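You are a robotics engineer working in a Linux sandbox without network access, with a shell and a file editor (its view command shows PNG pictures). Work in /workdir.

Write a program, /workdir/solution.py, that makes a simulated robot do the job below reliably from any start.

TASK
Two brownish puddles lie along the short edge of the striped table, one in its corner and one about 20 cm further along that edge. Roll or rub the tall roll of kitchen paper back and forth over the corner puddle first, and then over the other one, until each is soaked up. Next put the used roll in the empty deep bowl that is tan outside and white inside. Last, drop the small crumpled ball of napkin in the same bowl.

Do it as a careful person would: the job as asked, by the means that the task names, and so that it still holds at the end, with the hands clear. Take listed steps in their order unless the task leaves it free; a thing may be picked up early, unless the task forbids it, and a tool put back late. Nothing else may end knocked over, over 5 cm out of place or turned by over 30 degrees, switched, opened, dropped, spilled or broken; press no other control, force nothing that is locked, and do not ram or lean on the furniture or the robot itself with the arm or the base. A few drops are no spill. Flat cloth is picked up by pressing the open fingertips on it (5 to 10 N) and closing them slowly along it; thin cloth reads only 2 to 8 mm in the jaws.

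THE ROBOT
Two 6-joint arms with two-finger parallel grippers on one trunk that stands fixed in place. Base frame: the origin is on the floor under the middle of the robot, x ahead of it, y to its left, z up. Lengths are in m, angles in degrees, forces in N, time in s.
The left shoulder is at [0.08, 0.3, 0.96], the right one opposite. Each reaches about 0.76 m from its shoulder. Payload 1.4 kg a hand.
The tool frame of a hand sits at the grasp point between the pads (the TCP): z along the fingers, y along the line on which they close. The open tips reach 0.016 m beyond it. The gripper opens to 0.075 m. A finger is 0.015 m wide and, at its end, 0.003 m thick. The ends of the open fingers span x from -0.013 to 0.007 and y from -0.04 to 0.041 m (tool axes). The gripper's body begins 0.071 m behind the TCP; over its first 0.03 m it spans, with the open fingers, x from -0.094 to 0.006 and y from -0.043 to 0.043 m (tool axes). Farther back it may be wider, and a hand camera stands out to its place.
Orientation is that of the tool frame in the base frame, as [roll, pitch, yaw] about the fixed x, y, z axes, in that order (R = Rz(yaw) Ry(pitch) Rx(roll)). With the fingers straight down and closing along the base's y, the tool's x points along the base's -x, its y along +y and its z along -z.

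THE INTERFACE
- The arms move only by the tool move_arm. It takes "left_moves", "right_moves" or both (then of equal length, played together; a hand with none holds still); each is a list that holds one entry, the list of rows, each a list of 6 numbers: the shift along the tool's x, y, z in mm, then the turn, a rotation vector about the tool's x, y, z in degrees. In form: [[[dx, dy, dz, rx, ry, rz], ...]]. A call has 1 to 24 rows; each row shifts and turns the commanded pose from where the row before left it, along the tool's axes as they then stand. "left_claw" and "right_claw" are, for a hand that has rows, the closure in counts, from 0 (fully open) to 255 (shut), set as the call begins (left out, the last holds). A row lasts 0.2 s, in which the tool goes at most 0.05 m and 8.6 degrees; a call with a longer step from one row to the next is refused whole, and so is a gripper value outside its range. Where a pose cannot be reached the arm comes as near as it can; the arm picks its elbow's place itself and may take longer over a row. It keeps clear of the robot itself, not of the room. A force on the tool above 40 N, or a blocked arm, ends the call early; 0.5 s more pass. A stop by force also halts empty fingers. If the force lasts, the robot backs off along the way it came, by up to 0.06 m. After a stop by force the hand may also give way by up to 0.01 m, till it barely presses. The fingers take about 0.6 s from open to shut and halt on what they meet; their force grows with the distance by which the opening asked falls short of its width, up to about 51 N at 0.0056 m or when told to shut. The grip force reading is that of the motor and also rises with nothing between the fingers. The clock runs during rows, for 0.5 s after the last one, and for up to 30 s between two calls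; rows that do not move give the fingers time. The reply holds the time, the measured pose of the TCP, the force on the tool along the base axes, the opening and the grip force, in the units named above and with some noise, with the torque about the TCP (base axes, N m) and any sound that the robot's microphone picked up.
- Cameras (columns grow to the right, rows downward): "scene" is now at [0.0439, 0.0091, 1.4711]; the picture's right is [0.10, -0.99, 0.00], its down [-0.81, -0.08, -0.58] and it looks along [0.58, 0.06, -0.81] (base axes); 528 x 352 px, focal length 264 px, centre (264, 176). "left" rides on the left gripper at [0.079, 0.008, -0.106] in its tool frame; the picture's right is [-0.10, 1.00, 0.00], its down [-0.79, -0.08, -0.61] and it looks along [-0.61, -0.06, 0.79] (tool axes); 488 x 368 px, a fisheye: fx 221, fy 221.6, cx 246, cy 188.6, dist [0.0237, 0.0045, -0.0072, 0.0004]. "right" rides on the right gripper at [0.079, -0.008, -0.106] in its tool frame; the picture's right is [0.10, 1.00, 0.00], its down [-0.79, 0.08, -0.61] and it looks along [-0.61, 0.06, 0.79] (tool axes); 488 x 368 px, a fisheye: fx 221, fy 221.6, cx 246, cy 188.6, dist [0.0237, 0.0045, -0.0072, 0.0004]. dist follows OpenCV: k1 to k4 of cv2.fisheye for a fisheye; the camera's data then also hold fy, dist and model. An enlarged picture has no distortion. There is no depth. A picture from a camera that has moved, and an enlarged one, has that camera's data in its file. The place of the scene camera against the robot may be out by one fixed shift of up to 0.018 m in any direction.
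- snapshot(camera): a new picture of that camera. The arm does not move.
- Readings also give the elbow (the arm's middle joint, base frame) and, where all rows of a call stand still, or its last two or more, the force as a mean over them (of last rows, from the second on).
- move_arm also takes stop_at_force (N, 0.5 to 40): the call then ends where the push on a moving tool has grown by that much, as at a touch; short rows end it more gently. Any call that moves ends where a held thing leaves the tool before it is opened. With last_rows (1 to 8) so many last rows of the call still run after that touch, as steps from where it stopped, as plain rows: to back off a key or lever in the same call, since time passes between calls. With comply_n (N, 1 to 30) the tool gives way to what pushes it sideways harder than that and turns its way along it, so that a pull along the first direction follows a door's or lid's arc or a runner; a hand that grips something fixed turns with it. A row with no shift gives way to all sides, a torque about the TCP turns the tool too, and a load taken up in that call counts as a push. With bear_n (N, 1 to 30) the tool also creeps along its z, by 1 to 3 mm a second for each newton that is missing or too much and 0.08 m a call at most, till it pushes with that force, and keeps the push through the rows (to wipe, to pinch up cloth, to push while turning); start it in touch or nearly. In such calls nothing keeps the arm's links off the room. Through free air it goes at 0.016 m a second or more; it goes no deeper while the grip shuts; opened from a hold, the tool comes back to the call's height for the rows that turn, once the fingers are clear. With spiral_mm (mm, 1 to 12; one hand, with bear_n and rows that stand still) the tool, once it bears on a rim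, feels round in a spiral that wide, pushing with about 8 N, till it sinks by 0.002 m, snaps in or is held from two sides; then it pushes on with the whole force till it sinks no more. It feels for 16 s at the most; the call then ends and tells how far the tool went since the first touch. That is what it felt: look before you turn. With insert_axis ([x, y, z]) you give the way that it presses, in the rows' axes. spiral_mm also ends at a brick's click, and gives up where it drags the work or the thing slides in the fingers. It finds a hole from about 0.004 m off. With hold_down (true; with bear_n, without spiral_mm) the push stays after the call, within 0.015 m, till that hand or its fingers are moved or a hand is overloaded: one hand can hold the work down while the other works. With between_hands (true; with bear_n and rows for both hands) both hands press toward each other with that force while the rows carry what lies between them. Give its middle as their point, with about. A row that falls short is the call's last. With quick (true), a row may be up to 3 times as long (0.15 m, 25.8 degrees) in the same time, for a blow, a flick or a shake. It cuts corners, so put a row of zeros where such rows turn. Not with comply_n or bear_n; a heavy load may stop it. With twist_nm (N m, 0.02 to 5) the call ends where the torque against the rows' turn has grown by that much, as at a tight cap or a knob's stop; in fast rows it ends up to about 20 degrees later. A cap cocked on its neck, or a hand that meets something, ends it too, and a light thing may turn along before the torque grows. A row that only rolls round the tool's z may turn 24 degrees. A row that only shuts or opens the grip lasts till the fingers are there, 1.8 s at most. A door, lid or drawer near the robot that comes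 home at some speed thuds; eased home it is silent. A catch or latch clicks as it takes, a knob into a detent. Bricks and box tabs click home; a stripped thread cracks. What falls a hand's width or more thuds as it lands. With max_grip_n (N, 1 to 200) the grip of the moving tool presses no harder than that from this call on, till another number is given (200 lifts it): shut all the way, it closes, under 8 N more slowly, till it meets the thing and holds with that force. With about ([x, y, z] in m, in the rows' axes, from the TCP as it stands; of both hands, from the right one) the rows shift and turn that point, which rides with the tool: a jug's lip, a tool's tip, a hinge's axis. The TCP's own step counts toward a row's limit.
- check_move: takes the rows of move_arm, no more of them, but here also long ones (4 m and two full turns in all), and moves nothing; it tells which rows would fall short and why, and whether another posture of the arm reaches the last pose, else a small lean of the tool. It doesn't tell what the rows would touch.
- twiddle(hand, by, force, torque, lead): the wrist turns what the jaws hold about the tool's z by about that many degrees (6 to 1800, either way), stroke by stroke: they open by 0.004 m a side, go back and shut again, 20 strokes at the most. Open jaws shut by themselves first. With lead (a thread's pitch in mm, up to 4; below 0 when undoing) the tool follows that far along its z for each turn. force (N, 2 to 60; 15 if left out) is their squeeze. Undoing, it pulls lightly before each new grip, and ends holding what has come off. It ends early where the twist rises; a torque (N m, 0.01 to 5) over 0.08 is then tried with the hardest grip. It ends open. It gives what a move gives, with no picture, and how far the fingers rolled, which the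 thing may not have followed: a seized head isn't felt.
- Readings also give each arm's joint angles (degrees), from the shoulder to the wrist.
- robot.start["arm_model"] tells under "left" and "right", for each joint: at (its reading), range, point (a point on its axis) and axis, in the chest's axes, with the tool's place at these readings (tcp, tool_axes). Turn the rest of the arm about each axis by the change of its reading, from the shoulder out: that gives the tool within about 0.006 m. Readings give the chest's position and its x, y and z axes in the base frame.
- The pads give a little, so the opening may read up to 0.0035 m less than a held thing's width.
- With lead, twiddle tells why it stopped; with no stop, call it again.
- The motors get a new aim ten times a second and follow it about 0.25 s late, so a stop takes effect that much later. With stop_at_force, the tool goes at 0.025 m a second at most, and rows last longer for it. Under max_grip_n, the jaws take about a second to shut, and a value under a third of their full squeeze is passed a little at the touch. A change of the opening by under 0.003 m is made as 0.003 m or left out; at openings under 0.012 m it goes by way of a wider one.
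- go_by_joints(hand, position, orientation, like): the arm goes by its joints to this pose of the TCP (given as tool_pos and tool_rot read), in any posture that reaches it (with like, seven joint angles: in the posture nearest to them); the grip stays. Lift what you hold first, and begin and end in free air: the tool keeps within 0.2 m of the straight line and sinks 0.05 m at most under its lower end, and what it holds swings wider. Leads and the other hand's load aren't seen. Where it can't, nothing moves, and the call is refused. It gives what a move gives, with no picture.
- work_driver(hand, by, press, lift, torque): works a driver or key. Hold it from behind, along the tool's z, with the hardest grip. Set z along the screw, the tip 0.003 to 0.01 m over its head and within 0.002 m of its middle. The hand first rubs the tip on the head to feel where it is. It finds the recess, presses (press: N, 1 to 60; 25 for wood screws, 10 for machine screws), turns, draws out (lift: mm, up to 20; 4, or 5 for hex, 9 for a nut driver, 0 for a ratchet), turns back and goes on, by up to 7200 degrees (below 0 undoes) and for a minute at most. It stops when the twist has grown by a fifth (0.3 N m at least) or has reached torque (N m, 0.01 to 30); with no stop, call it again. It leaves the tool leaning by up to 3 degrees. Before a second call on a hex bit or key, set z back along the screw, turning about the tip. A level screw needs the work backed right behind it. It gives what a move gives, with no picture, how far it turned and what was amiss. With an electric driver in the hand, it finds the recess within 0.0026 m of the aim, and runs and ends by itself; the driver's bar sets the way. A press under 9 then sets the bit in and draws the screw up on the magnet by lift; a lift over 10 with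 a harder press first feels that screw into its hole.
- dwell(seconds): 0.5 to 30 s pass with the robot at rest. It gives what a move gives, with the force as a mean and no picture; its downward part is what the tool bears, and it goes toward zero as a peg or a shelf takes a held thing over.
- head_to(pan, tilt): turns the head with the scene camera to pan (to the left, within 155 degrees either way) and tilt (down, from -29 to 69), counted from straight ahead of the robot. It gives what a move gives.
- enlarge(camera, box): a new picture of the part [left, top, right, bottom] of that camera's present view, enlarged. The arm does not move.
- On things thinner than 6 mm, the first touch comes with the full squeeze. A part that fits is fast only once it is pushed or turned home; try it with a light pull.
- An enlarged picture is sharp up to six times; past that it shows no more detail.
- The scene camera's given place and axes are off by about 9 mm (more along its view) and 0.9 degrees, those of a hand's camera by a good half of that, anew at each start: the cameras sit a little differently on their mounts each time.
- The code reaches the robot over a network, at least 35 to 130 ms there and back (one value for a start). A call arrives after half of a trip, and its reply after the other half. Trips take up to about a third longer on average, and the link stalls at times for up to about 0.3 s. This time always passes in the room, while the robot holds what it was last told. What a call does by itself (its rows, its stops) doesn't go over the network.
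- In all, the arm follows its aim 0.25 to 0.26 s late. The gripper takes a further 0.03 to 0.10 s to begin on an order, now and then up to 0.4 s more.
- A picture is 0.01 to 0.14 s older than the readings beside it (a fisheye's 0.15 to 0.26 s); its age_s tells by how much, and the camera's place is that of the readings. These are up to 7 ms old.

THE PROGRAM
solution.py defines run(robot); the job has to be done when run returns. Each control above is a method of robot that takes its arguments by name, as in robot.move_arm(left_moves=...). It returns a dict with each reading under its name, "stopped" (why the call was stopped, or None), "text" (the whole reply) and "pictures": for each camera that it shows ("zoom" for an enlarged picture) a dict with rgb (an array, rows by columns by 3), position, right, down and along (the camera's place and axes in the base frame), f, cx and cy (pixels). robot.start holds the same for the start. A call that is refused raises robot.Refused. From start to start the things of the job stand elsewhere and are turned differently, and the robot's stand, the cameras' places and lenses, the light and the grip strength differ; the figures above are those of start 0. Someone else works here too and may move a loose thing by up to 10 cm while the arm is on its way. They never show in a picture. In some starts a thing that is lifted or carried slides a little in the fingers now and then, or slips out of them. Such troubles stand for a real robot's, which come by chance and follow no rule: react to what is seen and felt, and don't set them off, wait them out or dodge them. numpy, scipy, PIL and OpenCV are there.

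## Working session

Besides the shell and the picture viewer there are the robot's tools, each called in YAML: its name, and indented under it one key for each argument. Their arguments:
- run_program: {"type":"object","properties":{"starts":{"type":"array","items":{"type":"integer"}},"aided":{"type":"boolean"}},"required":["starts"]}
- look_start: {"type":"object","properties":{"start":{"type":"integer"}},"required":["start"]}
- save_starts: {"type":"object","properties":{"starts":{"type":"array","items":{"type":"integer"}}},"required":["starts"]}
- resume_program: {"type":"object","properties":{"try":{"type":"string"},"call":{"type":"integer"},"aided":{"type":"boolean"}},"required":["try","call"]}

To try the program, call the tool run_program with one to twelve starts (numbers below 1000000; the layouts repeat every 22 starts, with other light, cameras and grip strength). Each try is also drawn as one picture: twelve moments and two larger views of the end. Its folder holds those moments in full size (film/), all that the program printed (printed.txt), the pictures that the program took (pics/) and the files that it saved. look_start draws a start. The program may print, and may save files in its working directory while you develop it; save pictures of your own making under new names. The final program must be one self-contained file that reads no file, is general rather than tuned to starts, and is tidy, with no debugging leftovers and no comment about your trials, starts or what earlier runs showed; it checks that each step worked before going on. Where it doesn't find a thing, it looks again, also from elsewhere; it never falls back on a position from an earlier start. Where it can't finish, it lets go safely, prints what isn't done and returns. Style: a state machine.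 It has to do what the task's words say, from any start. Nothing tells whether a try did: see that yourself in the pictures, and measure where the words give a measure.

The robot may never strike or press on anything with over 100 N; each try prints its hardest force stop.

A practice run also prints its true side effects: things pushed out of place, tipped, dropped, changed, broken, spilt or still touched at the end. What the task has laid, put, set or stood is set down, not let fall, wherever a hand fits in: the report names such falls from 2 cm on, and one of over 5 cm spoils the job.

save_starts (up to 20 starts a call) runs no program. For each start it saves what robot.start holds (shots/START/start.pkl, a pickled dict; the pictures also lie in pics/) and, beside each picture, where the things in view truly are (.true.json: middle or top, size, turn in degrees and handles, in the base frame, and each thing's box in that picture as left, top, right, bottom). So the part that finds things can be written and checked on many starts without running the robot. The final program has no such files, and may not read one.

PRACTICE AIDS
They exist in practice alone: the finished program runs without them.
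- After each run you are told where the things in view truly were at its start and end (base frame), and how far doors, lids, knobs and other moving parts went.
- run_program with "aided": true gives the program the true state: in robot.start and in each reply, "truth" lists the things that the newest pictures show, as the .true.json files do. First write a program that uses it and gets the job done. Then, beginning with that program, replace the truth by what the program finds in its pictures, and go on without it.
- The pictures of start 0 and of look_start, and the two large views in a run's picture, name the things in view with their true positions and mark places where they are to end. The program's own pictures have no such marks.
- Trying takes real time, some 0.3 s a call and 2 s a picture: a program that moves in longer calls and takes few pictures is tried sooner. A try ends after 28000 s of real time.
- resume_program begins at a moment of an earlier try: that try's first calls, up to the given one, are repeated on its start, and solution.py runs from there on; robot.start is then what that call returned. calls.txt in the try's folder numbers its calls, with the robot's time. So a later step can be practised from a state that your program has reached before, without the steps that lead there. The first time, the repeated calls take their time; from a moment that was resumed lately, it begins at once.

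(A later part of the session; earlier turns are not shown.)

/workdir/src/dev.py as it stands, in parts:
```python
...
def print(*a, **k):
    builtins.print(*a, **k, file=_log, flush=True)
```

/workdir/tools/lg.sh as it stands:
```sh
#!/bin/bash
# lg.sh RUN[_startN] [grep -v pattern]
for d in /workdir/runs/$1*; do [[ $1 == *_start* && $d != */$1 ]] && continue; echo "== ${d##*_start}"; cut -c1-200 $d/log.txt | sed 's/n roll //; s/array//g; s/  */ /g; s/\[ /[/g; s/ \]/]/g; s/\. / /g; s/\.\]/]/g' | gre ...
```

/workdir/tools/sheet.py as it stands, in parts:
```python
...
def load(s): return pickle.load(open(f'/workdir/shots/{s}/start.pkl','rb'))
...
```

run_program:
  starts: [1,7,10,12,14,17,18,21]
  aided: true

```text
start 1: the program ran to its end; ended at 285 s after 240 calls; force stops 0; side effects: none; picture: runs/019_start1/film.png
truly, at the start (base frame, m): kitchen roll middle [0.709, 0.099, 0.949], turned -30.0 degrees; enamel bowl middle [0.54, -0.13, 0.915], turned -90.0 degrees; crumpled napkin middle [0.691, -0.03, 0.87], turned -158.0 degrees; dough crate middle [0.625, -0.395, 0.896], turned -86.0 degrees; dough crate lid middle [0.625, -0.395, 0.945], turned -86.0 degrees; striped cloth middle [0.628, -0.39, 0.946], its own corners [[0.397, -0.237, 0.933], [0.433, -0.57, 0.925], [0.843, -0.539, 0.928], [0.814, -0.223, 0.908]], 92% lying open
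truly, at the end (base frame, m): kitchen roll middle [0.538, -0.128, 0.953], turned -60.0 degrees; enamel bowl middle [0.545, -0.149, 0.915], turned -102.0 degrees; dough crate middle [0.625, -0.395, 0.896], turned -86.0 degrees; dough crate lid middle [0.625, -0.395, 0.945], turned -86.0 degrees; striped cloth middle [0.628, -0.39, 0.946], its own corners [[0.397, -0.237, 0.933], [0.433, -0.57, 0.925], [0.843, -0.539, 0.928], [0.814, -0.223, 0.907]], 92% lying open
truly, parts that move: red storage box latch turns from 0 (shut) to 80 (open) degrees: -0 at the start, -0 to -0 on the way, -0 at the end; red storage box lid turns from 0 (shut) to 110 (open) degrees: -0 at the start, -0 to -0 on the way, -0 at the end

start 7: the program crashed; ended at 1 s after 1 calls; force stops 0; side effects: none; picture: runs/019_start7/film.png
truly, at the start (base frame, m): kitchen roll middle [0.635, 0.199, 0.949], turned -46.0 degrees; enamel bowl middle [0.49, -0.18, 0.915], turned -90.0 degrees; crumpled napkin middle [0.623, -0.13, 0.87], turned -84.0 degrees; striped cloth middle [0.578, -0.44, 0.946], its own corners [[0.347, -0.287, 0.933], [0.383, -0.62, 0.925], [0.793, -0.589, 0.928], [0.764, -0.273, 0.908]], 92% lying open; dough crate middle [0.575, -0.445, 0.896], turned -86.0 degrees
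truly, at the end (base frame, m): kitchen roll middle [0.635, 0.199, 0.949], turned -46.0 degrees; enamel bowl middle [0.49, -0.18, 0.915], turned -90.0 degrees; crumpled napkin middle [0.623, -0.13, 0.87], turned -84.0 degrees; striped cloth middle [0.578, -0.44, 0.946], its own corners [[0.347, -0.287, 0.933], [0.383, -0.62, 0.925], [0.793, -0.589, 0.928], [0.764, -0.273, 0.908]], 92% lying open; dough crate middle [0.575, -0.445, 0.896], turned -86.0 degrees
Traceback (most recent call last):
  File "solution.py", line 1451, in run
    Job(robot).run()
    ~~~~~~~~~~~~~~^^
  File "solution.py", line 1159, in run
    arm.move(arm.position + [-0.035, 0, 0.16], tool_frame(0, 55))
    ~~~~~~~~^^^^^^^^^^^^^^^^^^^^^^^^^^^^^^^^^^^^^^^^^^^^^^^^^^^^^
  File "solution.py", line 290, in move
    self.follow([(position, self.aim[1] if axes is None else axes)], **options)
    ~~~~~~~~~~~^^^^^^^^^^^^^^^^^^^^^^^^^^^^^^^^^^^^^^^^^^^^^^^^^^^^^^^^^^^^^^^^
  File "solution.py", line 279, in follow
    raise Blocked(self.reply["stopped"] or "out of reach")
<run_path>.Blocked: out of reach

start 10: the program ran to its end; ended at 181 s after 141 calls; force stops 0; side effects: none; picture: runs/019_start10/film.png
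truly, at the start (base frame, m): kitchen roll middle [0.793, 0.126, 0.949], turned -104.0 degrees; enamel bowl middle [0.59, -0.13, 0.915], turned -90.0 degrees; crumpled napkin middle [0.758, -0.059, 0.87], turned 177.0 degrees; dough crate middle [0.675, -0.395, 0.896], turned -86.0 degrees; dough crate lid middle [0.675, -0.395, 0.945], turned -86.0 degrees; striped cloth middle [0.678, -0.39, 0.946], its own corners [[0.447, -0.237, 0.933], [0.483, -0.57, 0.925], [0.893, -0.539, 0.928], [0.864, -0.223, 0.908]], 92% lying open
truly, at the end (base frame, m): kitchen roll middle [0.563, -0.114, 0.957], turned -117.0 degrees; enamel bowl middle [0.59, -0.13, 0.915], turned -90.0 degrees; crumpled napkin middle [0.758, -0.059, 0.87], turned 177.0 degrees; dough crate middle [0.675, -0.395, 0.896], turned -86.0 degrees; dough crate lid middle [0.675, -0.395, 0.945], turned -86.0 degrees; striped cloth middle [0.678, -0.39, 0.946], its own corners [[0.447, -0.237, 0.933], [0.483, -0.57, 0.925], [0.893, -0.539, 0.928], [0.864, -0.223, 0.908]], 92% lying open
truly, parts that move: red storage box latch turns from 0 (shut) to 80 (open) degrees: -0 at the start, -0 to -0 on the way, -0 at the end; red storage box lid turns from 0 (shut) to 110 (open) degrees: -0 at the start, -0 to -0 on the way, -0 at the end

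start 12: the program ran to its end; ended at 389 s after 309 calls; force stops 0; side effects: none; picture: runs/019_start12/film.png
truly, at the start (base frame, m): kitchen roll middle [0.727, 0.164, 0.949], turned -162.0 degrees; enamel bowl middle [0.59, -0.23, 0.915], turned -90.0 degrees; crumpled napkin middle [0.752, -0.033, 0.87], turned 48.0 degrees; dough crate middle [0.675, -0.495, 0.896], turned -86.0 degrees; dough crate lid middle [0.675, -0.495, 0.945], turned -86.0 degrees; striped cloth middle [0.678, -0.49, 0.946], its own corners [[0.447, -0.337, 0.933], [0.483, -0.67, 0.925], [0.893, -0.639, 0.928], [0.864, -0.323, 0.908]], 92% lying open
truly, at the end (base frame, m): kitchen roll middle [0.575, -0.227, 0.946], turned -174.0 degrees; enamel bowl middle [0.59, -0.23, 0.915], turned -90.0 degrees; crumpled napkin middle [0.601, -0.179, 0.872], turned 11.0 degrees; dough crate middle [0.675, -0.495, 0.896], turned -86.0 degrees; dough crate lid middle [0.675, -0.495, 0.945], turned -86.0 degrees; striped cloth middle [0.678, -0.49, 0.946], its own corners [[0.447, -0.337, 0.933], [0.483, -0.67, 0.925], [0.893, -0.639, 0.928], [0.864, -0.323, 0.908]], 92% lying open
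truly, parts that move: red storage box latch turns from 0 (shut) to 80 (open) degrees: -0 at the start, -0 to -0 on the way, -0 at the end; red storage box lid turns from 0 (shut) to 110 (open) degrees: -0 at the start, -0 to -0 on the way, -0 at the end

start 14: the program ran to its end; ended at 234 s after 188 calls; force stops 0; side effects: none; picture: runs/019_start14/film.png
truly, at the start (base frame, m): kitchen roll middle [0.68, 0.052, 0.949], turned -60.0 degrees; enamel bowl middle [0.59, -0.18, 0.915], turned -90.0 degrees; crumpled napkin middle [0.761, 0.044, 0.87], turned -89.0 degrees; dough crate middle [0.675, -0.445, 0.896], turned -86.0 degrees; dough crate lid middle [0.675, -0.445, 0.945], turned -86.0 degrees; striped cloth middle [0.678, -0.44, 0.946], its own corners [[0.447, -0.287, 0.933], [0.483, -0.62, 0.925], [0.893, -0.589, 0.928], [0.864, -0.273, 0.908]], 92% lying open
truly, at the end (base frame, m): kitchen roll middle [0.548, -0.177, 0.956], turned -69.0 degrees; enamel bowl middle [0.59, -0.18, 0.915], turned -90.0 degrees; crumpled napkin middle [0.629, -0.147, 0.875], turned -99.0 degrees; dough crate middle [0.675, -0.445, 0.896], turned -86.0 degrees; dough crate lid middle [0.675, -0.445, 0.945], turned -86.0 degrees; striped cloth middle [0.678, -0.44, 0.946], its own corners [[0.447, -0.287, 0.933], [0.483, -0.62, 0.925], [0.893, -0.589, 0.928], [0.864, -0.273, 0.908]], 92% lying open
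truly, parts that move: red storage box latch turns from 0 (shut) to 80 (open) degrees: -0 at the start, -0 to -0 on the way, -0 at the end

start 17: the program ran to its end; ended at 314 s after 246 calls; force stops 0; side effects: none; picture: runs/019_start17/film.png
truly, at the start (base frame, m): kitchen roll middle [0.709, -0.011, 0.949], turned 28.0 degrees; enamel bowl middle [0.54, -0.23, 0.915], turned -90.0 degrees; crumpled napkin middle [0.692, -0.106, 0.87], turned -149.0 degrees; dough crate middle [0.625, -0.495, 0.896], turned -86.0 degrees; dough crate lid middle [0.625, -0.495, 0.945], turned -86.0 degrees; striped cloth middle [0.628, -0.49, 0.946], its own corners [[0.397, -0.337, 0.933], [0.433, -0.67, 0.925], [0.843, -0.639, 0.928], [0.814, -0.323, 0.907]], 92% lying open
truly, at the end (base frame, m): kitchen roll middle [0.495, -0.226, 0.956], turned 9.0 degrees; enamel bowl middle [0.54, -0.23, 0.915], turned -90.0 degrees; dough crate middle [0.625, -0.495, 0.896], turned -86.0 degrees; dough crate lid middle [0.625, -0.495, 0.945], turned -86.0 degrees; striped cloth middle [0.628, -0.49, 0.946], its own corners [[0.397, -0.337, 0.933], [0.433, -0.67, 0.925], [0.843, -0.639, 0.928], [0.814, -0.323, 0.907]], 92% lying open
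truly, parts that move: red storage box latch turns from 0 (shut) to 80 (open) degrees: -0 at the start, -0 to -0 on the way, -0 at the end; red storage box lid turns from 0 (shut) to 110 (open) degrees: -0 at the start, -0 to -0 on the way, -0 at the end

start 18: the program ran to its end; ended at 226 s after 184 calls; force stops 0; side effects: none; picture: runs/019_start18/film.png
truly, at the start (base frame, m): kitchen roll middle [0.707, -0.007, 0.949], turned 112.0 degrees; enamel bowl middle [0.54, -0.23, 0.915], turned -90.0 degrees; crumpled napkin middle [0.685, -0.12, 0.87], turned -133.0 degrees; dough crate middle [0.625, -0.495, 0.896], turned -86.0 degrees; dough crate lid middle [0.625, -0.495, 0.945], turned -86.0 degrees; striped cloth middle [0.628, -0.49, 0.946], its own corners [[0.397, -0.337, 0.933], [0.433, -0.67, 0.925], [0.843, -0.639, 0.928], [0.814, -0.323, 0.907]], 92% lying open
truly, at the end (base frame, m): kitchen roll middle [0.498, -0.23, 0.955], turned 65.0 degrees; enamel bowl middle [0.54, -0.23, 0.915], turned -90.0 degrees; crumpled napkin middle [0.525, -0.188, 0.872], turned -35.0 degrees; dough crate middle [0.625, -0.495, 0.896], turned -86.0 degrees; dough crate lid middle [0.625, -0.495, 0.945], turned -86.0 degrees; striped cloth middle [0.628, -0.49, 0.946], its own corners [[0.397, -0.337, 0.933], [0.433, -0.67, 0.925], [0.843, -0.639, 0.928], [0.814, -0.323, 0.907]], 92% lying open
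truly, parts that move: red storage box latch turns from 0 (shut) to 80 (open) degrees: -0 at the start, -0 to -0 on the way, -0 at the end; red storage box lid turns from 0 (shut) to 110 (open) degrees: -0 at the start, -0 to -0 on the way, -0 at the end

start 21: the program ran to its end; ended at 236 s after 192 calls; force stops 0; side effects: none; picture: runs/019_start21/film.png
truly, at the start (base frame, m): kitchen roll middle [0.728, -0.027, 0.949], turned -171.0 degrees; enamel bowl middle [0.59, -0.18, 0.915], turned -90.0 degrees; crumpled napkin middle [0.637, -0.01, 0.87], turned 86.0 degrees; dough crate middle [0.675, -0.445, 0.896], turned -86.0 degrees; dough crate lid middle [0.675, -0.445, 0.945], turned -86.0 degrees; striped cloth middle [0.678, -0.44, 0.946], its own corners [[0.447, -0.287, 0.933], [0.483, -0.62, 0.925], [0.893, -0.589, 0.928], [0.864, -0.273, 0.908]], 92% lying open
truly, at the end (base frame, m): kitchen roll middle [0.567, -0.193, 0.948], turned 137.0 degrees; enamel bowl middle [0.59, -0.18, 0.915], turned -90.0 degrees; crumpled napkin middle [0.601, -0.128, 0.874], turned -168.0 degrees; dough crate middle [0.675, -0.445, 0.896], turned -86.0 degrees; dough crate lid middle [0.675, -0.445, 0.945], turned -86.0 degrees; striped cloth middle [0.678, -0.44, 0.946], its own corners [[0.447, -0.287, 0.933], [0.483, -0.62, 0.925], [0.893, -0.589, 0.928], [0.864, -0.273, 0.908]], 92% lying open
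truly, parts that move: red storage box latch turns from 0 (shut) to 80 (open) degrees: -0 at the start, -0 to -0 on the way, -0 at the end
```

```bash
cd /workdir && tools/lg.sh 019_start1 'see bowl|see roll|study|true|near|touched|plan|napkin\?' ; tools/lg.sh 019_start10 'see bowl|see roll|study|true|near|touched|plan'; tools/lg.sh 019_start12 'see bowl|see roll|study|true|near|touched|plan|napkin\?' ; cat runs/019_start7/calls.txt | cut -c1-1500
```

```text
== 1
SURVEY 2
 bowl [0.52 -0.127 0.85] 0.93 err [-20 3] roll [0.685 0.095 0.949] 1.5
 napkin! [0.666 -0.028 0.87] 0.9 err [-25 2]
CALIBRATE 5
 shift [17.408 -2.63 6.187] cal -3.9 2.6
SURVEY 16
 bowl [0.542 -0.133 0.85] 0.92 err [2 -3] roll [0.71 0.095 0.949] 1.5
 napkin! [0.687 -0.031 0.87] 0.92 err [-4 -1]
 puddles [([0.494, 0.258, 0.85]), ([0.492, 0.068, 0.85])] 0.82 rel [([-46., 388]), ([-48., 198])]
TAKE_ROLL 18
 sunk [1.8 -1.1 3.2]
 hold [91.1 0.8 16.5] 0.0502
REGRIP 44
 ~ 46 IN HAND [97 2 12] -> [93 -2 12] tilt 2 gap 0.0502
TAKE_ROLL 57
 sunk [1 0.4 0.3]
 hold [74.6 -0.5 50.1] 0.0498
RUB 76
CHECK_PUDDLE 100
 wet 0 0.92 []
RUB 102
CHECK_PUDDLE 124
 wet 0 1.0 []
RAKE 126
 napkin! [0.687 -0.032 0.87] 0.89 err [-4 -2]
 rake [0 -30 0.044 0.009 -0.01]
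 ~ 132 IN HAND [79 -2 44] -> [75 -0 37] tilt 38 gap 0.0498
 ~ 133 IN HAND [75 -0 37] -> [80 -1 36] tilt 37 gap 0.0498
 ~ 137 napkin moved [691 -30 870] -> [680 -22 872] tilt 19 gap 0.0498
 ~ 139 napkin moved [680 -22 872] -> [657 -6 871] tilt 47 gap 0.0498
 ~ 144 napkin moved [657 -6 871] -> [640 4 872] tilt 71 gap 0.0498
 ~ 147 napkin moved [640 4 872] -> [623 7 871] tilt 53 gap 0.0498
RAKE 149
 ~ 151 IN HAND [80 -1 36] -> [81 -4 41] tilt 4 gap 0.0498
 napkin! [0.627 0.013 0.87] 0.71 err [4 6]
 rake [0 -30 0.043 0.009 0.012]
 ~ 156 IN HAND [81 -4 41] -> [88 -2 39] tilt 21 gap 0.0498
 ~ 164 napkin moved [623 7 871] -> [599 10 871] tilt 58 gap 0.0498
 ~ 167 napkin moved [599 10 871] -> [571 10 871] tilt 58 gap 0.0498
 ~ 168 napkin moved [571 10 871] -> [557 7 871] tilt 58 gap 0.0498
 ~ 171 IN HAND [88 -2 39] -> [87 -5 43] tilt 7 gap 0.0498
 ~ 171 napkin moved [557 7 871] -> [533 3 869] tilt 94 gap 0.0498
RAKE 171
 napkin! [0.54 0.006 0.87] 0.84 err [7 3]
 rake [0 -30 -0.005 0.009 0.012]
 tight way -0.01 -0.014
 ~ 178 IN HAND [87 -5 43] -> [91 -2 43] tilt 8 gap 0.0498
 ~ 183 IN HAND [91 -2 43] -> [95 -0 33] tilt 7 gap 0.0498
 ~ 186 l bowl moved [540 -130 915] -> [538 -114 930] tilt 15 gap 0.0498
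 ~ 186 napkin moved [533 3 869] -> [521 7 870] tilt 100 gap 0.0498
 ~ 186 l bowl moved [538 -114 930] -> [531 -104 935] tilt 23 gap 0.0498
 ~ 188 l bowl moved [531 -104 935] -> [526 -98 938] tilt 27 gap 0.0498
 ~ 188 napkin moved [521 7 870] -> [503 16 867] tilt 81 gap 0.0498
 ~ 189 l bowl moved [526 -98 938] -> [514 -102 938] tilt 27 gap 0.0498
 ~ 191 l bowl moved [514 -102 938] -> [515 -108 936] tilt 24 gap 0.0498
 ~ 192 l bowl moved [515 -108 936] -> [509 -106 938] tilt 27 gap 0.0498
 ~ 192 napkin moved [503 16 867] -> [490 11 869] tilt 91 gap 0.0498
 ~ 193 l bowl moved [509 -106 938] -> [504 -105 940] tilt 29 gap 0.0494
 ~ 194 l bowl moved [504 -105 940] -> [488 -104 942] tilt 36 gap 0.0498
 ~ 194 napkin moved [490 11 869] -> [460 15 868] tilt 90 gap 0.0498
 ~ 197 l bowl moved [488 -104 942] -> [492 -107 941] tilt 33 gap 0.0498
 ~ 199 l bowl moved [492 -107 941] -> [545 -149 915] tilt 0 gap 0.0498
RAKE 199
 napkin! [0.466 0.021 0.87] 0.96 err [8 4]
STOW_ROLL 202
 ~ 208 IN HAND [95 -0 33] -> [97 -6 36] tilt 18 gap 0.0498
 in bowl True 0.021
 ~ 217 moved [512 -133 958] -> [538 -129 953] tilt 0 gap 0.0745
 roll in bowl [0.543 -0.137 0.957] [-0.043 0.095 0.995] 1.61 err [5 -8]
TAKE_NAPKIN 222
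 napkin! [0.466 0.021 0.87] 0.97 err [8 4]
 pinch 0.014 [0.466 0.021 0.876] 69.99999999999997
 napkin! [0.461 0.018 0.87] 0.96 err [3 1]
DROP_NAPKIN 242
 drop [-0.026 -0.039 0.232]
 napkin! [0.729 -0.289 0.87] 0.51 err [193 -106]
 napkin! [0.374 -0.357 0.87] 0.27 err [-162 -174]
 napkin! [0.463 -0.274 0.87] 0.81 err [-73 -91]
TAKE_NAPKIN 262
 napkin! [0.728 -0.289 0.87] 0.51 err [192 -106]
 napkin! [0.374 -0.357 0.87] 0.27 err [-162 -174]
 napkin! [0.556 -0.364 0.87] 0.38 err [20 -181]
 napkin! [0.376 -0.113 0.87] 0.41 err [-160 70]
 napkin! [0.761 -0.231 0.87] 0.63 err [225 -48]
 pinch -0.231 [0.761 -0.231 0.876] 42.0
Not done: the napkin is not known to be in the bowl
== 10
SURVEY 2
 bowl [0.581 -0.138 0.85] 0.92 err [-9 -8] roll [0.785 0.12 0.949] 1.5
 napkin? [0.481 -0.347 0.87] 0.53 err [-277 -288]
 napkin! [0.478 -0.37 0.87] 0.57 err [-280 -311]
CALIBRATE 5
 shift [10.513 8.83 -0.381] cal -0.6 1.7
SURVEY 17
 bowl [0.59 -0.129 0.85] 0.92 err [-0 1] roll [0.795 0.13 0.949] 1.48
 napkin? [0.494 -0.339 0.87] 0.53 err [-264 -280]
 napkin! [0.485 -0.363 0.87] 0.53 err [-273 -304]
 napkin? [0.765 -0.045 0.87] 0.52 err [7 14]
 napkin! [0.763 -0.048 0.87] 0.54 err [5 11]
 puddles [([0.544, 0.264, 0.85]), ([0.544, 0.072, 0.85])] 0.82 rel [([-46., 394]), ([-46., 202])]
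TAKE_ROLL 18
 sunk [-1.1 -0.4 0.4]
 hold [88.5 1.1 -19.7] 0.0537
REGRIP 47
TAKE_ROLL 60
 sunk [2.9 -0.6 -0.4]
 hold [74.8 0.1 46.9] 0.0527
RUB 82
CHECK_PUDDLE 105
 wet 0 1.0 []
RUB 107
CHECK_PUDDLE 130
 wet 0 1.0 []
RAKE 132
 napkin? [0.491 -0.335 0.87] 0.54 err [-267 -276]
 napkin! [0.492 -0.362 0.87] 0.54 err [-266 -303]
 napkin? [0.556 -0.269 0.87] 0.43 err [-202 -210]
 napkin! [0.561 -0.269 0.87] 0.49 err [-197 -210]
 napkin? [0.759 0.324 0.87] 0.09 err [1 383]
 napkin? [0.92 0.233 0.87] 0.08 err [162 292]
 napkin? [0.736 -0.052 0.87] 0.31 err [-22 7]
 napkin! [0.739 -0.054 0.87] 0.35 err [-19 5]
 napkin? [0.779 -0.064 0.87] 0.1 err [21 -5]
STOW_ROLL 144
 in bowl True 0.006
 roll in bowl [0.585 -0.125 0.956] [-0.511 0.227 0.829] 1.78 err [22 -11]
TAKE_NAPKIN 167
 napkin? [0.49 -0.337 0.87] 0.51 err [-268 -278]
 napkin! [0.485 -0.361 0.87] 0.52 err [-273 -302]
 napkin? [0.555 -0.269 0.87] 0.49 err [-203 -210]
 napkin! [0.561 -0.269 0.87] 0.52 err [-197 -210]
 napkin? [0.755 -0.052 0.87] 0.65 err [-3 7]
 napkin! [0.761 -0.057 0.87] 0.67 err [3 2]
 pinch -0.131 [0.761 -0.057 0.876] 41.99999999999999
Not done: the napkin is not known to be in the bowl
== 12
SURVEY 2
 bowl [0.587 -0.247 0.85] 0.86 err [-3 -17] roll [0.73 0.145 0.949] 1.5
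 napkin! [0.756 -0.052 0.87] 0.87 err [4 -19]
CALIBRATE 5
 shift [7.486 20.345 -8.86] cal -0.4 1.0
SURVEY 16
 bowl [0.587 -0.223 0.85] 0.87 err [-3 7] roll [0.725 0.165 0.949] 1.5
 napkin! [0.753 -0.031 0.87] 0.85 err [1 2]
 puddles [([0.542, 0.156, 0.85]), ([0.542, -0.03 , 0.85])] 0.86 rel [([-48., 386]), ([-48., 200])]
TAKE_ROLL 17
 sunk [4.4 -1.1 0.9]
 hold [88.4 0.9 18.2] 0.0513
REGRIP 45
TAKE_ROLL 56
 sunk [4.4 -1.8 1.4]
 hold [77.1 -0.6 48] 0.0496
RUB 80
CHECK_PUDDLE 104
 wet 0 0.89 []
RUB 106
CHECK_PUDDLE 129
 wet 0 1.0 []
RAKE 131
 napkin! [0.753 -0.031 0.87] 0.89 err [1 2]
 rake [0 0 0.082 0.009 -0.054]
 ~ 136 IN HAND [81 -2 42] -> [88 2 34] tilt 33 gap 0.0496
 ~ 144 IN HAND [88 2 34] -> [75 3 56] tilt 38 gap 0.0493
 ~ 144 napkin moved [752 -33 870] -> [740 -29 870] tilt 1 gap 0.0493
 ~ 153 napkin moved [740 -29 870] -> [729 -24 870] tilt 0 gap 0.0493
RAKE 153
 napkin! [0.732 -0.023 0.87] 0.87 err [3 1]
 rake [0 0 0.102 0.009 -0.033]
 ~ 172 napkin moved [729 -24 870] -> [705 -14 870] tilt 0 gap 0.0493
RAKE 173
 napkin! [0.704 -0.01 0.87] 0.95 err [1 3]
 rake [0 0 0.11 0.009 -0.004]
 ~ 188 IN HAND [75 3 56] -> [79 0 54] tilt 37 gap 0.0476
 ~ 190 napkin moved [705 -14 870] -> [684 -6 870] tilt 1 gap 0.0476
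 ~ 193 napkin moved [684 -6 870] -> [672 -2 870] tilt 0 gap 0.0476
RAKE 193
 napkin! [0.674 -0.002 0.87] 0.9 err [2 0]
 rake [0 0 0.106 0.009 0.012]
 ~ 209 napkin moved [672 -2 870] -> [651 4 870] tilt 0 gap 0.0476
RAKE 212
 napkin! [0.647 0.008 0.87] 0.86 err [2 2]
 rake [0 0 0.103 0.009 0.012]
 ~ 228 napkin moved [651 4 870] -> [630 10 870] tilt 2 gap 0.0476
 ~ 231 napkin moved [630 10 870] -> [610 17 870] tilt 1 gap 0.0476
RAKE 234
 napkin! [0.606 0.021 0.87] 0.93 err [-0 3]
STOW_ROLL 236
 in bowl True -0.001
 roll in bowl [0.565 -0.219 0.951] [-0.611 0.272 0.743] 1.82 err [-10 8]
TAKE_NAPKIN 261
 napkin! [0.606 0.021 0.87] 0.96 err [-0 3]
 pinch 0.017 [0.606 0.021 0.876] 46.00000000000001
 napkin! [0.607 0.015 0.87] 0.87 err [1 -3]
DROP_NAPKIN 282
 drop [0.012 0.05 0.234]
 napkin! [0.42 -0.201 0.87] 0.44 err [-181 -22]
 napkin! [0.385 0.201 0.87] 0.29 err [-216 380]
 tight way -0.075 -0.079
TROUBLE Blocked('out of reach')
TAKE_NAPKIN 307
 napkin! [0.42 -0.2 0.87] 0.45 err [-181 -21]
 napkin! [0.385 0.201 0.87] 0.27 err [-216 380]
 tight way -0.113 -0.117
TROUBLE Blocked('out of reach')
TAKE_NAPKIN 322
 napkin! [0.42 -0.2 0.87] 0.44 err [-181 -21]
 napkin! [0.385 0.201 0.87] 0.27 err [-216 380]
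 tight way -0.104 -0.108
TROUBLE Blocked('out of reach')
TAKE_NAPKIN 337
 napkin! [0.42 -0.201 0.87] 0.45 err [-181 -22]
 napkin! [0.385 0.201 0.87] 0.29 err [-216 380]
 tight way -0.111 -0.115
TROUBLE Blocked('out of reach')
TAKE_NAPKIN 353
 napkin! [0.421 -0.201 0.87] 0.47 err [-180 -22]
 napkin! [0.385 0.201 0.87] 0.26 err [-216 380]
 tight way -0.123 -0.127
TROUBLE Blocked('out of reach')
TAKE_NAPKIN 368
 napkin! [0.42 -0.202 0.87] 0.45 err [-181 -23]
 napkin! [0.385 0.201 0.87] 0.27 err [-216 380]
 tight way -0.105 -0.109
TROUBLE Blocked('out of reach')
TAKE_NAPKIN 384
Not done: the napkin is not known to be in the bowl
1 1.0 s move_arm
```

```bash
cd /workdir && for s in 14 17 18 21; do tools/lg.sh 019_start$s 'see bowl|see roll|study|   true|^ true|near|touched|plan|napkin\?|PUDDLE|RUB|SURVEY|CALIB| bowl \[.*roll|puddles'; done; grep -h crinkled runs/019*/log.txt
```

```text
== 14
 napkin! [0.675 0.004 0.87] 0.42 err [-86 -40]
 napkin! [0.395 -0.154 0.87] 0.65 err [-366 -198]
 shift [12.031 -0.232 13.155] cal 1.8 -0.5
 napkin! [0.414 -0.158 0.87] 0.66 err [-347 -202]
TAKE_ROLL 19
 sunk [1.8 -0.4 -0.6]
 hold [83.1 -0.9 29.5] 0.0509
REGRIP 47
TAKE_ROLL 59
 sunk [2.7 -1.7 -2.2]
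 hold [72.5 0.3 48.3] 0.051
 wet 0 0.96 []
 wet 0 1.0 []
RAKE 132
 napkin! [0.758 0.041 0.87] 0.97 err [-3 -3]
 rake [0 0 0.1 0.009 -0.025]
 ~ 138 IN HAND [76 -3 38] -> [80 2 36] tilt 31 gap 0.0488
 ~ 147 napkin moved [761 44 870] -> [736 52 871] tilt 9 gap 0.0488
 ~ 149 napkin moved [736 52 871] -> [712 63 870] tilt 2 gap 0.0488
 ~ 150 napkin moved [712 63 870] -> [690 71 872] tilt 11 gap 0.0488
RAKE 152
 ~ 155 IN HAND [80 2 36] -> [78 -3 36] tilt 2 gap 0.0488
 napkin! [0.693 0.07 0.87] 0.93 err [1 -3]
 rake [0 0 0.136 0.009 0.012]
 ~ 162 IN HAND [78 -3 36] -> [80 1 35] tilt 21 gap 0.0488
 ~ 167 napkin moved [690 71 872] -> [660 74 872] tilt 53 gap 0.0488
 ~ 168 napkin moved [660 74 872] -> [643 83 871] tilt 46 gap 0.0488
 ~ 169 napkin moved [643 83 871] -> [619 95 871] tilt 89 gap 0.0488
RAKE 171
 napkin! [0.629 0.099 0.87] 0.87 err [7 -4]
STOW_ROLL 173
 ~ 179 IN HAND [80 1 35] -> [81 -8 38] tilt 31 gap 0.0488
 in bowl True 0.011
 roll in bowl [0.544 -0.172 0.957] [-0.489 0.104 0.866] 1.99 err [-5 1]
TAKE_NAPKIN 197
 napkin! [0.628 0.1 0.87] 0.86 err [6 -3]
 pinch 0.016 [0.628 0.1 0.876] 50.0
 napkin! [0.626 0.103 0.87] 0.89 err [4 -0]
DROP_NAPKIN 220
 drop [0.029 0.049 0.229]
 crinkled 0.2997826337814331 true [0.04 0.039 0.025]
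== 17
 napkin! [0.716 -0.097 0.87] 0.81 err [24 9]
 shift [-17.496 -8.253 -5.073] cal 7.4 -5.0
 napkin! [0.693 -0.105 0.87] 0.84 err [1 1]
TAKE_ROLL 18
 sunk [0 -1.2 -1.9]
 hold [84.2 0.2 19.8] 0.0524
REGRIP 44
 ~ 45 IN HAND [88 -3 16] -> [77 -4 17] tilt 1 gap 0.0524
 ~ 47 IN HAND [77 -4 17] -> [84 -3 15] tilt 1 gap 0.0524
TAKE_ROLL 57
 napkin! [0.692 -0.104 0.87] 0.84 err [0 2]
TAKE_ROLL 67
 napkin! [0.692 -0.104 0.87] 0.84 err [0 2]
TAKE_ROLL 81
 napkin! [0.693 -0.105 0.87] 0.84 err [1 1]
TAKE_ROLL 96
 napkin! [0.693 -0.105 0.87] 0.87 err [1 1]
TAKE_ROLL 111
 sunk [4.5 -2.7 -0.3]
 hold [77 0.4 46.3] 0.0498
 wet 0 1.0 []
 ~ 170 IN HAND [81 -2 37] -> [84 -6 36] tilt 2 gap 0.0488
 wet 40 1.0 [([-40., 29]), ([33., 45])]
 wet 0 1.0 []
RAKE 203
 napkin! [0.692 -0.104 0.87] 0.83 err [0 2]
 rake [0 0 0.056 0.009 -0.017]
 ~ 209 IN HAND [84 -6 36] -> [86 -5 29] tilt 27 gap 0.0488
 ~ 214 napkin moved [692 -106 870] -> [665 -78 873] tilt 57 gap 0.0488
 ~ 215 napkin moved [665 -78 873] -> [650 -71 871] tilt 47 gap 0.0488
 ~ 216 napkin moved [650 -71 871] -> [632 -58 871] tilt 46 gap 0.0488
RAKE 218
 napkin! [0.638 -0.065 0.87] 0.9 err [9 -9]
 rake [0 0 0.058 0.009 0.012]
 ~ 234 napkin moved [632 -58 871] -> [608 -39 870] tilt 101 gap 0.0488
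 ~ 235 napkin moved [608 -39 870] -> [596 -23 869] tilt 144 gap 0.0488
 ~ 236 napkin moved [596 -23 869] -> [587 -5 869] tilt 157 gap 0.0488
RAKE 238
 napkin! [0.594 -0.011 0.87] 0.91 err [7 -6]
STOW_ROLL 240
 ~ 246 IN HAND [86 -5 29] -> [85 -10 31] tilt 31 gap 0.0488
 in bowl True 0.009
 roll in bowl [0.519 -0.229 0.955] [-0.575 0.122 0.809] 1.86 err [24 -4]
TAKE_NAPKIN 264
 napkin! [0.594 -0.011 0.87] 0.91 err [7 -6]
 pinch 0.016 [0.594 -0.011 0.876] 50.0
 napkin! [0.596 -0.008 0.87] 0.96 err [9 -3]
DROP_NAPKIN 286
 drop [0.033 0.047 0.237]
 crinkled 0.1270860731601715 true [-0.012 0.059 0.025]
 napkin! [0.37 -0.207 0.87] 0.64 err [-163 -29]
TAKE_NAPKIN 298
 napkin! [0.374 -0.207 0.87] 0.52 err [-159 -29]
 napkin! [0.498 -0.418 0.87] 0.17 err [-35 -240]
 napkin! [0.919 0.223 0.87] 0.69 err [386 401]
 pinch -0.176 [0.919 0.223 0.876] 42.0
Not done: the napkin is not known to be in the bowl
== 18
 napkin! [0.665 -0.119 0.87] 0.87 err [-20 1]
 shift [16.879 -3.294 4.376] cal 0.9 2.2
 napkin! [0.686 -0.123 0.87] 0.86 err [1 -3]
TAKE_ROLL 19
 sunk [5.8 -2.8 5.5]
 hold [95.7 -1.1 -2.4] 0.0525
REGRIP 46
TAKE_ROLL 58
 sunk [1.2 -0.7 -0.1]
 hold [73 0.4 50.5] 0.0536
 wet 0 1.0 []
 wet 0 1.0 []
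RAKE 124
 napkin! [0.687 -0.124 0.87] 0.85 err [2 -4]
 rake [0 -15 0.044 0.009 -0.039]
 ~ 135 napkin moved [685 -120 870] -> [668 -109 873] tilt 33 gap 0.053
 ~ 140 napkin moved [668 -109 873] -> [647 -95 872] tilt 85 gap 0.053
 ~ 142 napkin moved [647 -95 872] -> [636 -82 867] tilt 130 gap 0.053
RAKE 142
 napkin! [0.639 -0.079 0.87] 0.75 err [5 3]
 rake [0 0 0.043 0.009 0.012]
 ~ 156 napkin moved [636 -82 867] -> [615 -63 869] tilt 146 gap 0.053
 ~ 159 napkin moved [615 -63 869] -> [593 -66 866] tilt 134 gap 0.053
RAKE 163
 napkin! [0.592 -0.067 0.87] 0.96 err [8 -3]
STOW_ROLL 165
 ~ 171 IN HAND [71 -0 50] -> [72 -6 47] tilt 32 gap 0.0512
 in bowl True 0.004
 roll in bowl [0.523 -0.224 0.952] [-0.629 0.134 0.766] 1.99 err [24 -0]
TAKE_NAPKIN 189
 napkin! [0.591 -0.066 0.87] 0.97 err [7 -2]
 pinch 0.01 [0.591 -0.066 0.876] 42.0
 napkin! [0.583 -0.065 0.87] 0.91 err [-1 -1]
DROP_NAPKIN 212
 drop [0.024 0.05 0.239]
 crinkled 0.29032090306282043 true [-0.014 0.045 0.022]
== 21
 napkin! [0.645 -0.016 0.87] 0.91 err [8 -6]
 shift [-1.741 9.274 -5.419] cal -2.8 1.9
 napkin! [0.638 -0.006 0.87] 0.85 err [1 4]
TAKE_ROLL 19
 sunk [-1.6 0.2 -2.3]
 hold [86.3 0.2 -14.7] 0.0524
REGRIP 51
 ~ 56 IN HAND [86 -1 -14] -> [81 -3 -12] tilt 1 gap 0.0524
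TAKE_ROLL 65
 sunk [3.6 -0.9 -1.8]
 hold [74.7 0.3 46.7] 0.0518
 wet 0 0.98 []
 wet 0 1.0 []
RAKE 132
 napkin! [0.637 -0.008 0.87] 0.88 err [0 2]
 rake [0 -15 0.044 0.009 0.012]
 ~ 142 napkin moved [637 -10 870] -> [621 -2 872] tilt 7 gap 0.0514
 ~ 143 napkin moved [621 -2 872] -> [602 9 870] tilt 0 gap 0.0514
RAKE 147
 napkin! [0.591 0.02 0.87] 0.91 err [-1 6]
STOW_ROLL 149
 in bowl True 0.005
 ~ 167 moved [554 -178 957] -> [560 -191 951] tilt 39 gap 0.075
 roll in bowl [0.567 -0.173 0.951] [-0.669 0 0.743] 1.98 err [7 18]
TAKE_NAPKIN 173
 napkin! [0.59 0.02 0.87] 0.9 err [-2 6]
 pinch 0.017 [0.59 0.02 0.876] 46.00000000000001
 napkin! [0.593 0.014 0.87] 0.93 err [1 -0]
 ~ 192 napkin moved [602 9 870] -> [568 21 870] tilt 0 gap 0.0
TAKE_NAPKIN 196
 napkin! [0.567 0.028 0.87] 0.88 err [-0 7]
 pinch 0.014 [0.567 0.028 0.876] 54.00000000000002
 napkin! [0.566 0.022 0.87] 0.83 err [-1 1]
DROP_NAPKIN 223
 drop [-0.001 0.054 0.234]
 crinkled 0.2798202633857727 true [0.015 0.048 0.024]
  crinkled 0.07024091482162476 true [-0.011 -0.033  0.024]
  crinkled 0.03149908781051636 true [0.016 0.05  0.022]
  crinkled 0.2997826337814331 true [0.04  0.039 0.025]
  crinkled 0.1270860731601715 true [-0.012  0.059  0.025]
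  crinkled 0.29032090306282043 true [-0.014  0.045  0.022]
  crinkled 0.2798202633857727 true [0.015 0.048 0.024]
```

```bash
cd /workdir && python3 - <<'E'
import json,numpy as np,glob
for s in range(22):
    T={}
    for f in glob.glob(f'shots/{s}/pics/*.true.json'):
        for t in json.load(open(f))['things']: T[t['name']]=t
    g=lambda n: np.array(T[n]['centre'][:2]) if n in T else np.full(2,np.nan)
    b=g('enamel bowl');n=g('crumpled napkin');r=g('kitchen roll')
    print(s,b,'nap',n,'rel',(n-b).round(3),'d',np.linalg.norm(n-b).round(3),'r',np.linalg.norm(n-[0.06,0.3]).round(3),'roll',r,'rel',(r-b).round(3),'r',np.linalg.norm(r-[0.06,0.3]).round(3), 'rn',np.linalg.norm(r-n).round(3))
E
python3 - <<'E'
import pickle
for s in range(0,40):
    d=pickle.load(open(f'/workdir/shots/{s}/start.pkl','rb'))
    print(s,d['left_tool_pos'],d['left_tool_rot'],d['left_joint angles'],d['right_tool_pos'],d['chest position'])
E
```

```text
0 [ 0.54 -0.13] nap [0.723 0.008] rel [0.183 0.138] d 0.229 r 0.724 roll [0.679 0.254] rel [0.139 0.384] r 0.621 rn 0.25
1 [ 0.54 -0.13] nap [ 0.691 -0.03 ] rel [0.151 0.1  ] d 0.181 r 0.712 roll [0.709 0.099] rel [0.169 0.229] r 0.679 rn 0.13
2 [ 0.54 -0.18] nap [0.639 0.122] rel [0.099 0.302] d 0.318 r 0.606 roll [0.733 0.137] rel [0.193 0.317] r 0.692 rn 0.095
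3 [ 0.54 -0.18] nap [ 0.641 -0.016] rel [0.101 0.164] d 0.193 r 0.661 roll [0.604 0.133] rel [0.064 0.313] r 0.569 rn 0.154
4 [ 0.54 -0.13] nap [0.626 0.034] rel [0.086 0.164] d 0.185 r 0.625 roll [0.581 0.142] rel [0.041 0.272] r 0.544 rn 0.117
5 [ 0.49 -0.18] nap [0.563 0.007] rel [0.073 0.187] d 0.201 r 0.582 roll [0.625 0.139] rel [0.135 0.319] r 0.587 rn 0.146
6 [ 0.54 -0.18] nap [0.629 0.028] rel [0.089 0.208] d 0.226 r 0.631 roll [0.751 0.14 ] rel [0.211 0.32 ] r 0.709 rn 0.166
7 [ 0.49 -0.18] nap [ 0.623 -0.13 ] rel [0.133 0.05 ] d 0.142 r 0.708 roll [0.635 0.199] rel [0.145 0.379] r 0.584 rn 0.329
8 [ 0.49 -0.13] nap [0.592 0.028] rel [0.102 0.158] d 0.188 r 0.598 roll [0.623 0.163] rel [0.133 0.293] r 0.579 rn 0.139
9 [ 0.59 -0.18] nap [ 0.698 -0.006] rel [0.108 0.174] d 0.205 r 0.708 roll [0.78  0.105] rel [0.19  0.285] r 0.746 rn 0.138
10 [ 0.59 -0.13] nap [ 0.758 -0.059] rel [0.168 0.071] d 0.182 r 0.785 roll [0.793 0.126] rel [0.203 0.256] r 0.753 rn 0.188
11 [ 0.59 -0.23] nap [ 0.76  -0.161] rel [0.17  0.069] d 0.183 r 0.838 roll [0.795 0.103] rel [0.205 0.333] r 0.761 rn 0.266
12 [ 0.59 -0.23] nap [ 0.752 -0.033] rel [0.162 0.197] d 0.255 r 0.768 roll [0.727 0.164] rel [0.137 0.394] r 0.681 rn 0.199
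13 [ 0.49 -0.13] nap [0.63  0.036] rel [0.14  0.166] d 0.217 r 0.628 roll [0.707 0.211] rel [0.217 0.341] r 0.653 rn 0.191
14 [ 0.59 -0.18] nap [0.761 0.044] rel [0.171 0.224] d 0.282 r 0.746 roll [0.68  0.052] rel [0.09  0.232] r 0.668 rn 0.081
15 [ 0.49 -0.18] nap [ 0.672 -0.03 ] rel [0.182 0.15 ] d 0.236 r 0.695 roll [0.68  0.068] rel [0.19  0.248] r 0.662 rn 0.098
16 [ 0.54 -0.18] nap [0.586 0.041] rel [0.046 0.221] d 0.226 r 0.586 roll [0.675 0.088] rel [0.135 0.268] r 0.651 rn 0.101
17 [ 0.54 -0.23] nap [ 0.692 -0.106] rel [0.152 0.124] d 0.196 r 0.751 roll [ 0.709 -0.011] rel [0.169 0.219] r 0.72 rn 0.097
18 [ 0.54 -0.23] nap [ 0.685 -0.12 ] rel [0.145 0.11 ] d 0.182 r 0.753 roll [ 0.707 -0.007] rel [0.167 0.223] r 0.716 rn 0.115
19 [ 0.59 -0.13] nap [0.681 0.05 ] rel [0.091 0.18 ] d 0.202 r 0.669 roll [0.797 0.124] rel [0.207 0.254] r 0.758 rn 0.138
20 [ 0.54 -0.13] nap [0.667 0.086] rel [0.127 0.216] d 0.251 r 0.644 roll [0.648 0.204] rel [0.108 0.334] r 0.596 rn 0.12
21 [ 0.59 -0.18] nap [ 0.637 -0.01 ] rel [0.047 0.17 ] d 0.176 r 0.655 roll [ 0.728 -0.027] rel [0.138 0.153] r 0.744 rn 0.093
0 [0.3938, 0.2999, 0.8909] [179.6, -0.6, 179.5] [0.2, 26.3, 0.0, 92.6, 61.7, 90.4, -0.2] [0.3004, -0.2438, 0.8847] [0.0001, 0.0, 0.9598]
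1 [0.393, 0.2996, 0.8865] [179.6, -0.9, 179.3] [0.3, 26.7, 0.0, 93.2, 61.1, 90.4, -0.3] [0.2963, -0.244, 0.884] [0.0, 0.0001, 0.9599]
2 [0.3981, 0.2975, 0.8849] [-179.6, 0.4, 179.5] [0.3, 26.6, 0.0, 93.4, 59.6, 89.6, -0.2] [0.3066, -0.2998, 0.8844] [-0.0001, 0.0, 0.9601]
3 [0.3969, 0.2978, 0.8854] [-179.7, 0.1, 179.5] [0.3, 26.6, 0.0, 93.3, 60.0, 89.7, -0.3] [0.3071, -0.299, 0.8845] [0.0, 0.0001, 0.9598]
4 [0.3971, 0.2978, 0.8859] [-179.7, 0.1, 179.4] [0.3, 26.6, 0.0, 93.2, 60.1, 89.7, -0.4] [0.2992, -0.2454, 0.8846] [0.0002, -0.0001, 0.9598]
5 [0.3031, 0.3003, 1.032] [179.7, -0.8, 179.5] [0.2, 5.0, 0.0, 87.6, 88.2, 90.3, -0.3] [0.2374, -0.4629, 1.0344] [-0.0001, -0.0, 0.96]
6 [0.3957, 0.3001, 0.8887] [179.5, -0.3, 179.5] [0.3, 26.5, 0.0, 92.7, 61.0, 90.5, -0.3] [0.3062, -0.2984, 0.8843] [0.0001, -0.0002, 0.9601]
7 [0.3065, 0.2999, 1.0335] [179.7, 0.4, 179.4] [0.3, 4.7, 0.0, 87.3, 87.5, 90.3, -0.3] [0.2373, -0.4632, 1.0347] [0.0, 0.0001, 0.9601]
8 [0.305, 0.3003, 1.033] [179.6, -0.1, 179.5] [0.2, 4.8, 0.0, 87.5, 87.8, 90.4, -0.3] [0.2382, -0.4617, 1.0343] [-0.0002, -0.0, 0.96]
9 [0.3979, 0.2992, 0.8852] [179.6, 0.3, 179.4] [0.4, 26.7, 0.0, 93.2, 59.8, 90.4, -0.2] [0.3081, -0.2987, 0.8843] [0.0, -0.0001, 0.9599]
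10 [0.3966, 0.2976, 0.8849] [-179.7, -0.1, 179.5] [0.3, 26.8, 0.0, 93.3, 60.1, 89.7, -0.2] [0.3058, -0.3, 0.8845] [0.0001, 0.0002, 0.96]
11 [0.3967, 0.303, 0.8855] [179.6, 0.0, 180.0] [-0.3, 26.7, 0.0, 93.2, 60.1, 90.4, -0.2] [0.3072, -0.3002, 0.8846] [0.0002, -0.0, 0.96]
12 [0.3967, 0.2994, 0.8844] [179.6, 0.0, 179.5] [0.3, 26.8, 0.0, 93.3, 59.9, 90.4, -0.2] [0.3072, -0.2999, 0.8844] [-0.0, -0.0001, 0.9601]
13 [0.3051, 0.3024, 1.0332] [179.7, 0.0, -180.0] [-0.3, 4.8, 0.0, 87.5, 87.8, 90.3, -0.3] [0.2406, -0.4661, 1.0347] [0.0002, -0.0001, 0.96]
14 [0.3977, 0.2999, 0.8851] [179.7, 0.2, 179.5] [0.2, 26.7, 0.0, 93.2, 59.9, 90.3, -0.3] [0.3071, -0.2987, 0.8844] [0.0002, 0.0001, 0.9601]
15 [0.3119, 0.3029, 1.033] [179.5, 1.8, -179.9] [-0.3, 4.7, 0.0, 87.3, 86.2, 90.5, -0.2] [0.2383, -0.4614, 1.0343] [0.0, -0.0001, 0.96]
16 [0.3971, 0.2972, 0.8858] [-179.5, 0.1, 179.4] [0.3, 26.6, 0.0, 93.2, 60.1, 89.5, -0.3] [0.3071, -0.3007, 0.8846] [0.0002, -0.0, 0.9599]
17 [0.3977, 0.3032, 0.8844] [179.7, 0.3, 180.0] [-0.3, 26.6, 0.0, 93.5, 59.5, 90.3, -0.4] [0.3059, -0.3001, 0.8843] [0.0, 0.0, 0.9601]
18 [0.3974, 0.2993, 0.8853] [179.7, 0.1, 179.4] [0.3, 26.7, 0.0, 93.3, 59.9, 90.3, -0.3] [0.3056, -0.3006, 0.8842] [0.0, -0.0, 0.9601]
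19 [0.3965, 0.2974, 0.8845] [-179.6, -0.1, 179.5] [0.3, 26.8, 0.0, 93.3, 60.0, 89.6, -0.3] [0.3041, -0.2974, 0.8841] [0.0001, -0.0001, 0.9599]
20 [0.3936, 0.2991, 0.8906] [179.7, -0.8, 179.4] [0.3, 26.4, 0.0, 92.6, 61.8, 90.3, -0.3] [0.3004, -0.2455, 0.8844] [-0.0, -0.0, 0.9599]
21 [0.3941, 0.3012, 0.8911] [179.5, -0.7, 179.6] [0.1, 26.4, 0.0, 92.4, 61.8, 90.5, -0.3] [0.3068, -0.2996, 0.8844] [-0.0001, 0.0001, 0.9598]
22 [0.3951, 0.3002, 0.8936] [-179.5, -0.5, -180.0] [-0.3, 26.4, 0.0, 91.9, 62.3, 89.5, -0.2] [0.3002, -0.2438, 0.8846] [-0.0, 0.0001, 0.96]
23 [0.3933, 0.3015, 0.8939] [179.6, -0.9, 179.7] [0.0, 26.3, 0.0, 92.0, 62.6, 90.5, -0.3] [0.299, -0.2449, 0.8843] [-0.0, 0.0001, 0.9599]
24 [0.3986, 0.3009, 0.8851] [-179.7, 0.5, 180.0] [-0.3, 26.6, 0.0, 93.3, 59.6, 89.7, -0.2] [0.3068, -0.302, 0.8845] [-0.0003, -0.0, 0.9601]
25 [0.3971, 0.2997, 0.8851] [179.7, 0.0, 179.5] [0.2, 26.8, 0.0, 93.2, 60.0, 90.3, -0.3] [0.3069, -0.2993, 0.8846] [-0.0, -0.0, 0.96]
26 [0.3963, 0.3017, 0.8855] [-180.0, -0.1, 179.9] [-0.3, 26.7, 0.0, 93.3, 60.1, 90.0, -0.4] [0.2995, -0.2434, 0.8846] [-0.0002, 0.0001, 0.9601]
27 [0.3031, 0.2983, 1.0308] [-179.4, -1.2, 179.6] [0.0, 5.3, 0.0, 87.6, 88.3, 89.4, -0.4] [0.2371, -0.4633, 1.0347] [0.0001, -0.0001, 0.9601]
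28 [0.3941, 0.2998, 0.8897] [179.6, -0.7, 179.5] [0.3, 26.5, 0.0, 92.7, 61.5, 90.5, -0.3] [0.3065, -0.3024, 0.8846] [-0.0003, -0.0002, 0.9601]
29 [0.3067, 0.302, 1.0331] [179.7, 0.4, 180.0] [-0.3, 4.8, 0.0, 87.4, 87.4, 90.3, -0.2] [0.2381, -0.4614, 1.0344] [-0.0001, 0.0001, 0.96]
30 [0.3049, 0.3006, 1.0332] [179.6, 0.0, 179.5] [0.2, 4.8, 0.0, 87.5, 87.8, 90.4, -0.3] [0.2376, -0.463, 1.0346] [-0.0001, 0.0001, 0.9602]
31 [0.398, 0.2992, 0.8855] [179.6, 0.2, 179.4] [0.3, 26.7, 0.0, 93.1, 60.0, 90.4, -0.2] [0.3083, -0.3001, 0.885] [0.0, 0.0, 0.96]
32 [0.3965, 0.3005, 0.8849] [-179.6, 0.0, -180.0] [-0.3, 26.6, 0.0, 93.4, 60.0, 89.6, -0.2] [0.3058, -0.2992, 0.8843] [0.0, 0.0001, 0.96]
33 [0.3965, 0.3028, 0.8854] [179.6, -0.1, 180.0] [-0.2, 26.6, 0.0, 93.3, 60.1, 90.4, -0.2] [0.3071, -0.3024, 0.8846] [-0.0001, 0.0, 0.9599]
34 [0.397, 0.3003, 0.8854] [179.6, 0.1, 179.6] [0.2, 26.7, 0.0, 93.3, 60.0, 90.4, -0.2] [0.3074, -0.2999, 0.8848] [-0.0001, 0.0, 0.96]
35 [0.3051, 0.3023, 1.0327] [179.7, -0.1, -180.0] [-0.3, 4.9, 0.0, 87.5, 87.7, 90.3, -0.3] [0.2414, -0.4648, 1.0343] [0.0, -0.0002, 0.9601]
36 [0.3979, 0.3027, 0.8853] [179.7, 0.2, 180.0] [-0.3, 26.7, 0.0, 93.2, 59.9, 90.3, -0.3] [0.3072, -0.302, 0.8845] [0.0, -0.0001, 0.96]
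37 [0.3121, 0.3029, 1.0333] [179.6, 1.9, -179.9] [-0.3, 4.6, 0.0, 87.2, 86.2, 90.4, -0.2] [0.237, -0.4629, 1.0344] [-0.0001, 0.0, 0.96]
38 [0.3972, 0.3007, 0.8857] [-179.6, 0.1, 180.0] [-0.3, 26.7, 0.0, 93.2, 60.1, 89.6, -0.3] [0.3072, -0.3026, 0.8845] [-0.0, 0.0001, 0.96]
39 [0.3979, 0.3004, 0.8846] [-179.3, 0.4, -180.0] [-0.4, 26.6, 0.0, 93.5, 59.5, 89.3, -0.4] [0.3059, -0.3016, 0.8842] [-0.0, 0.0, 0.96]
```

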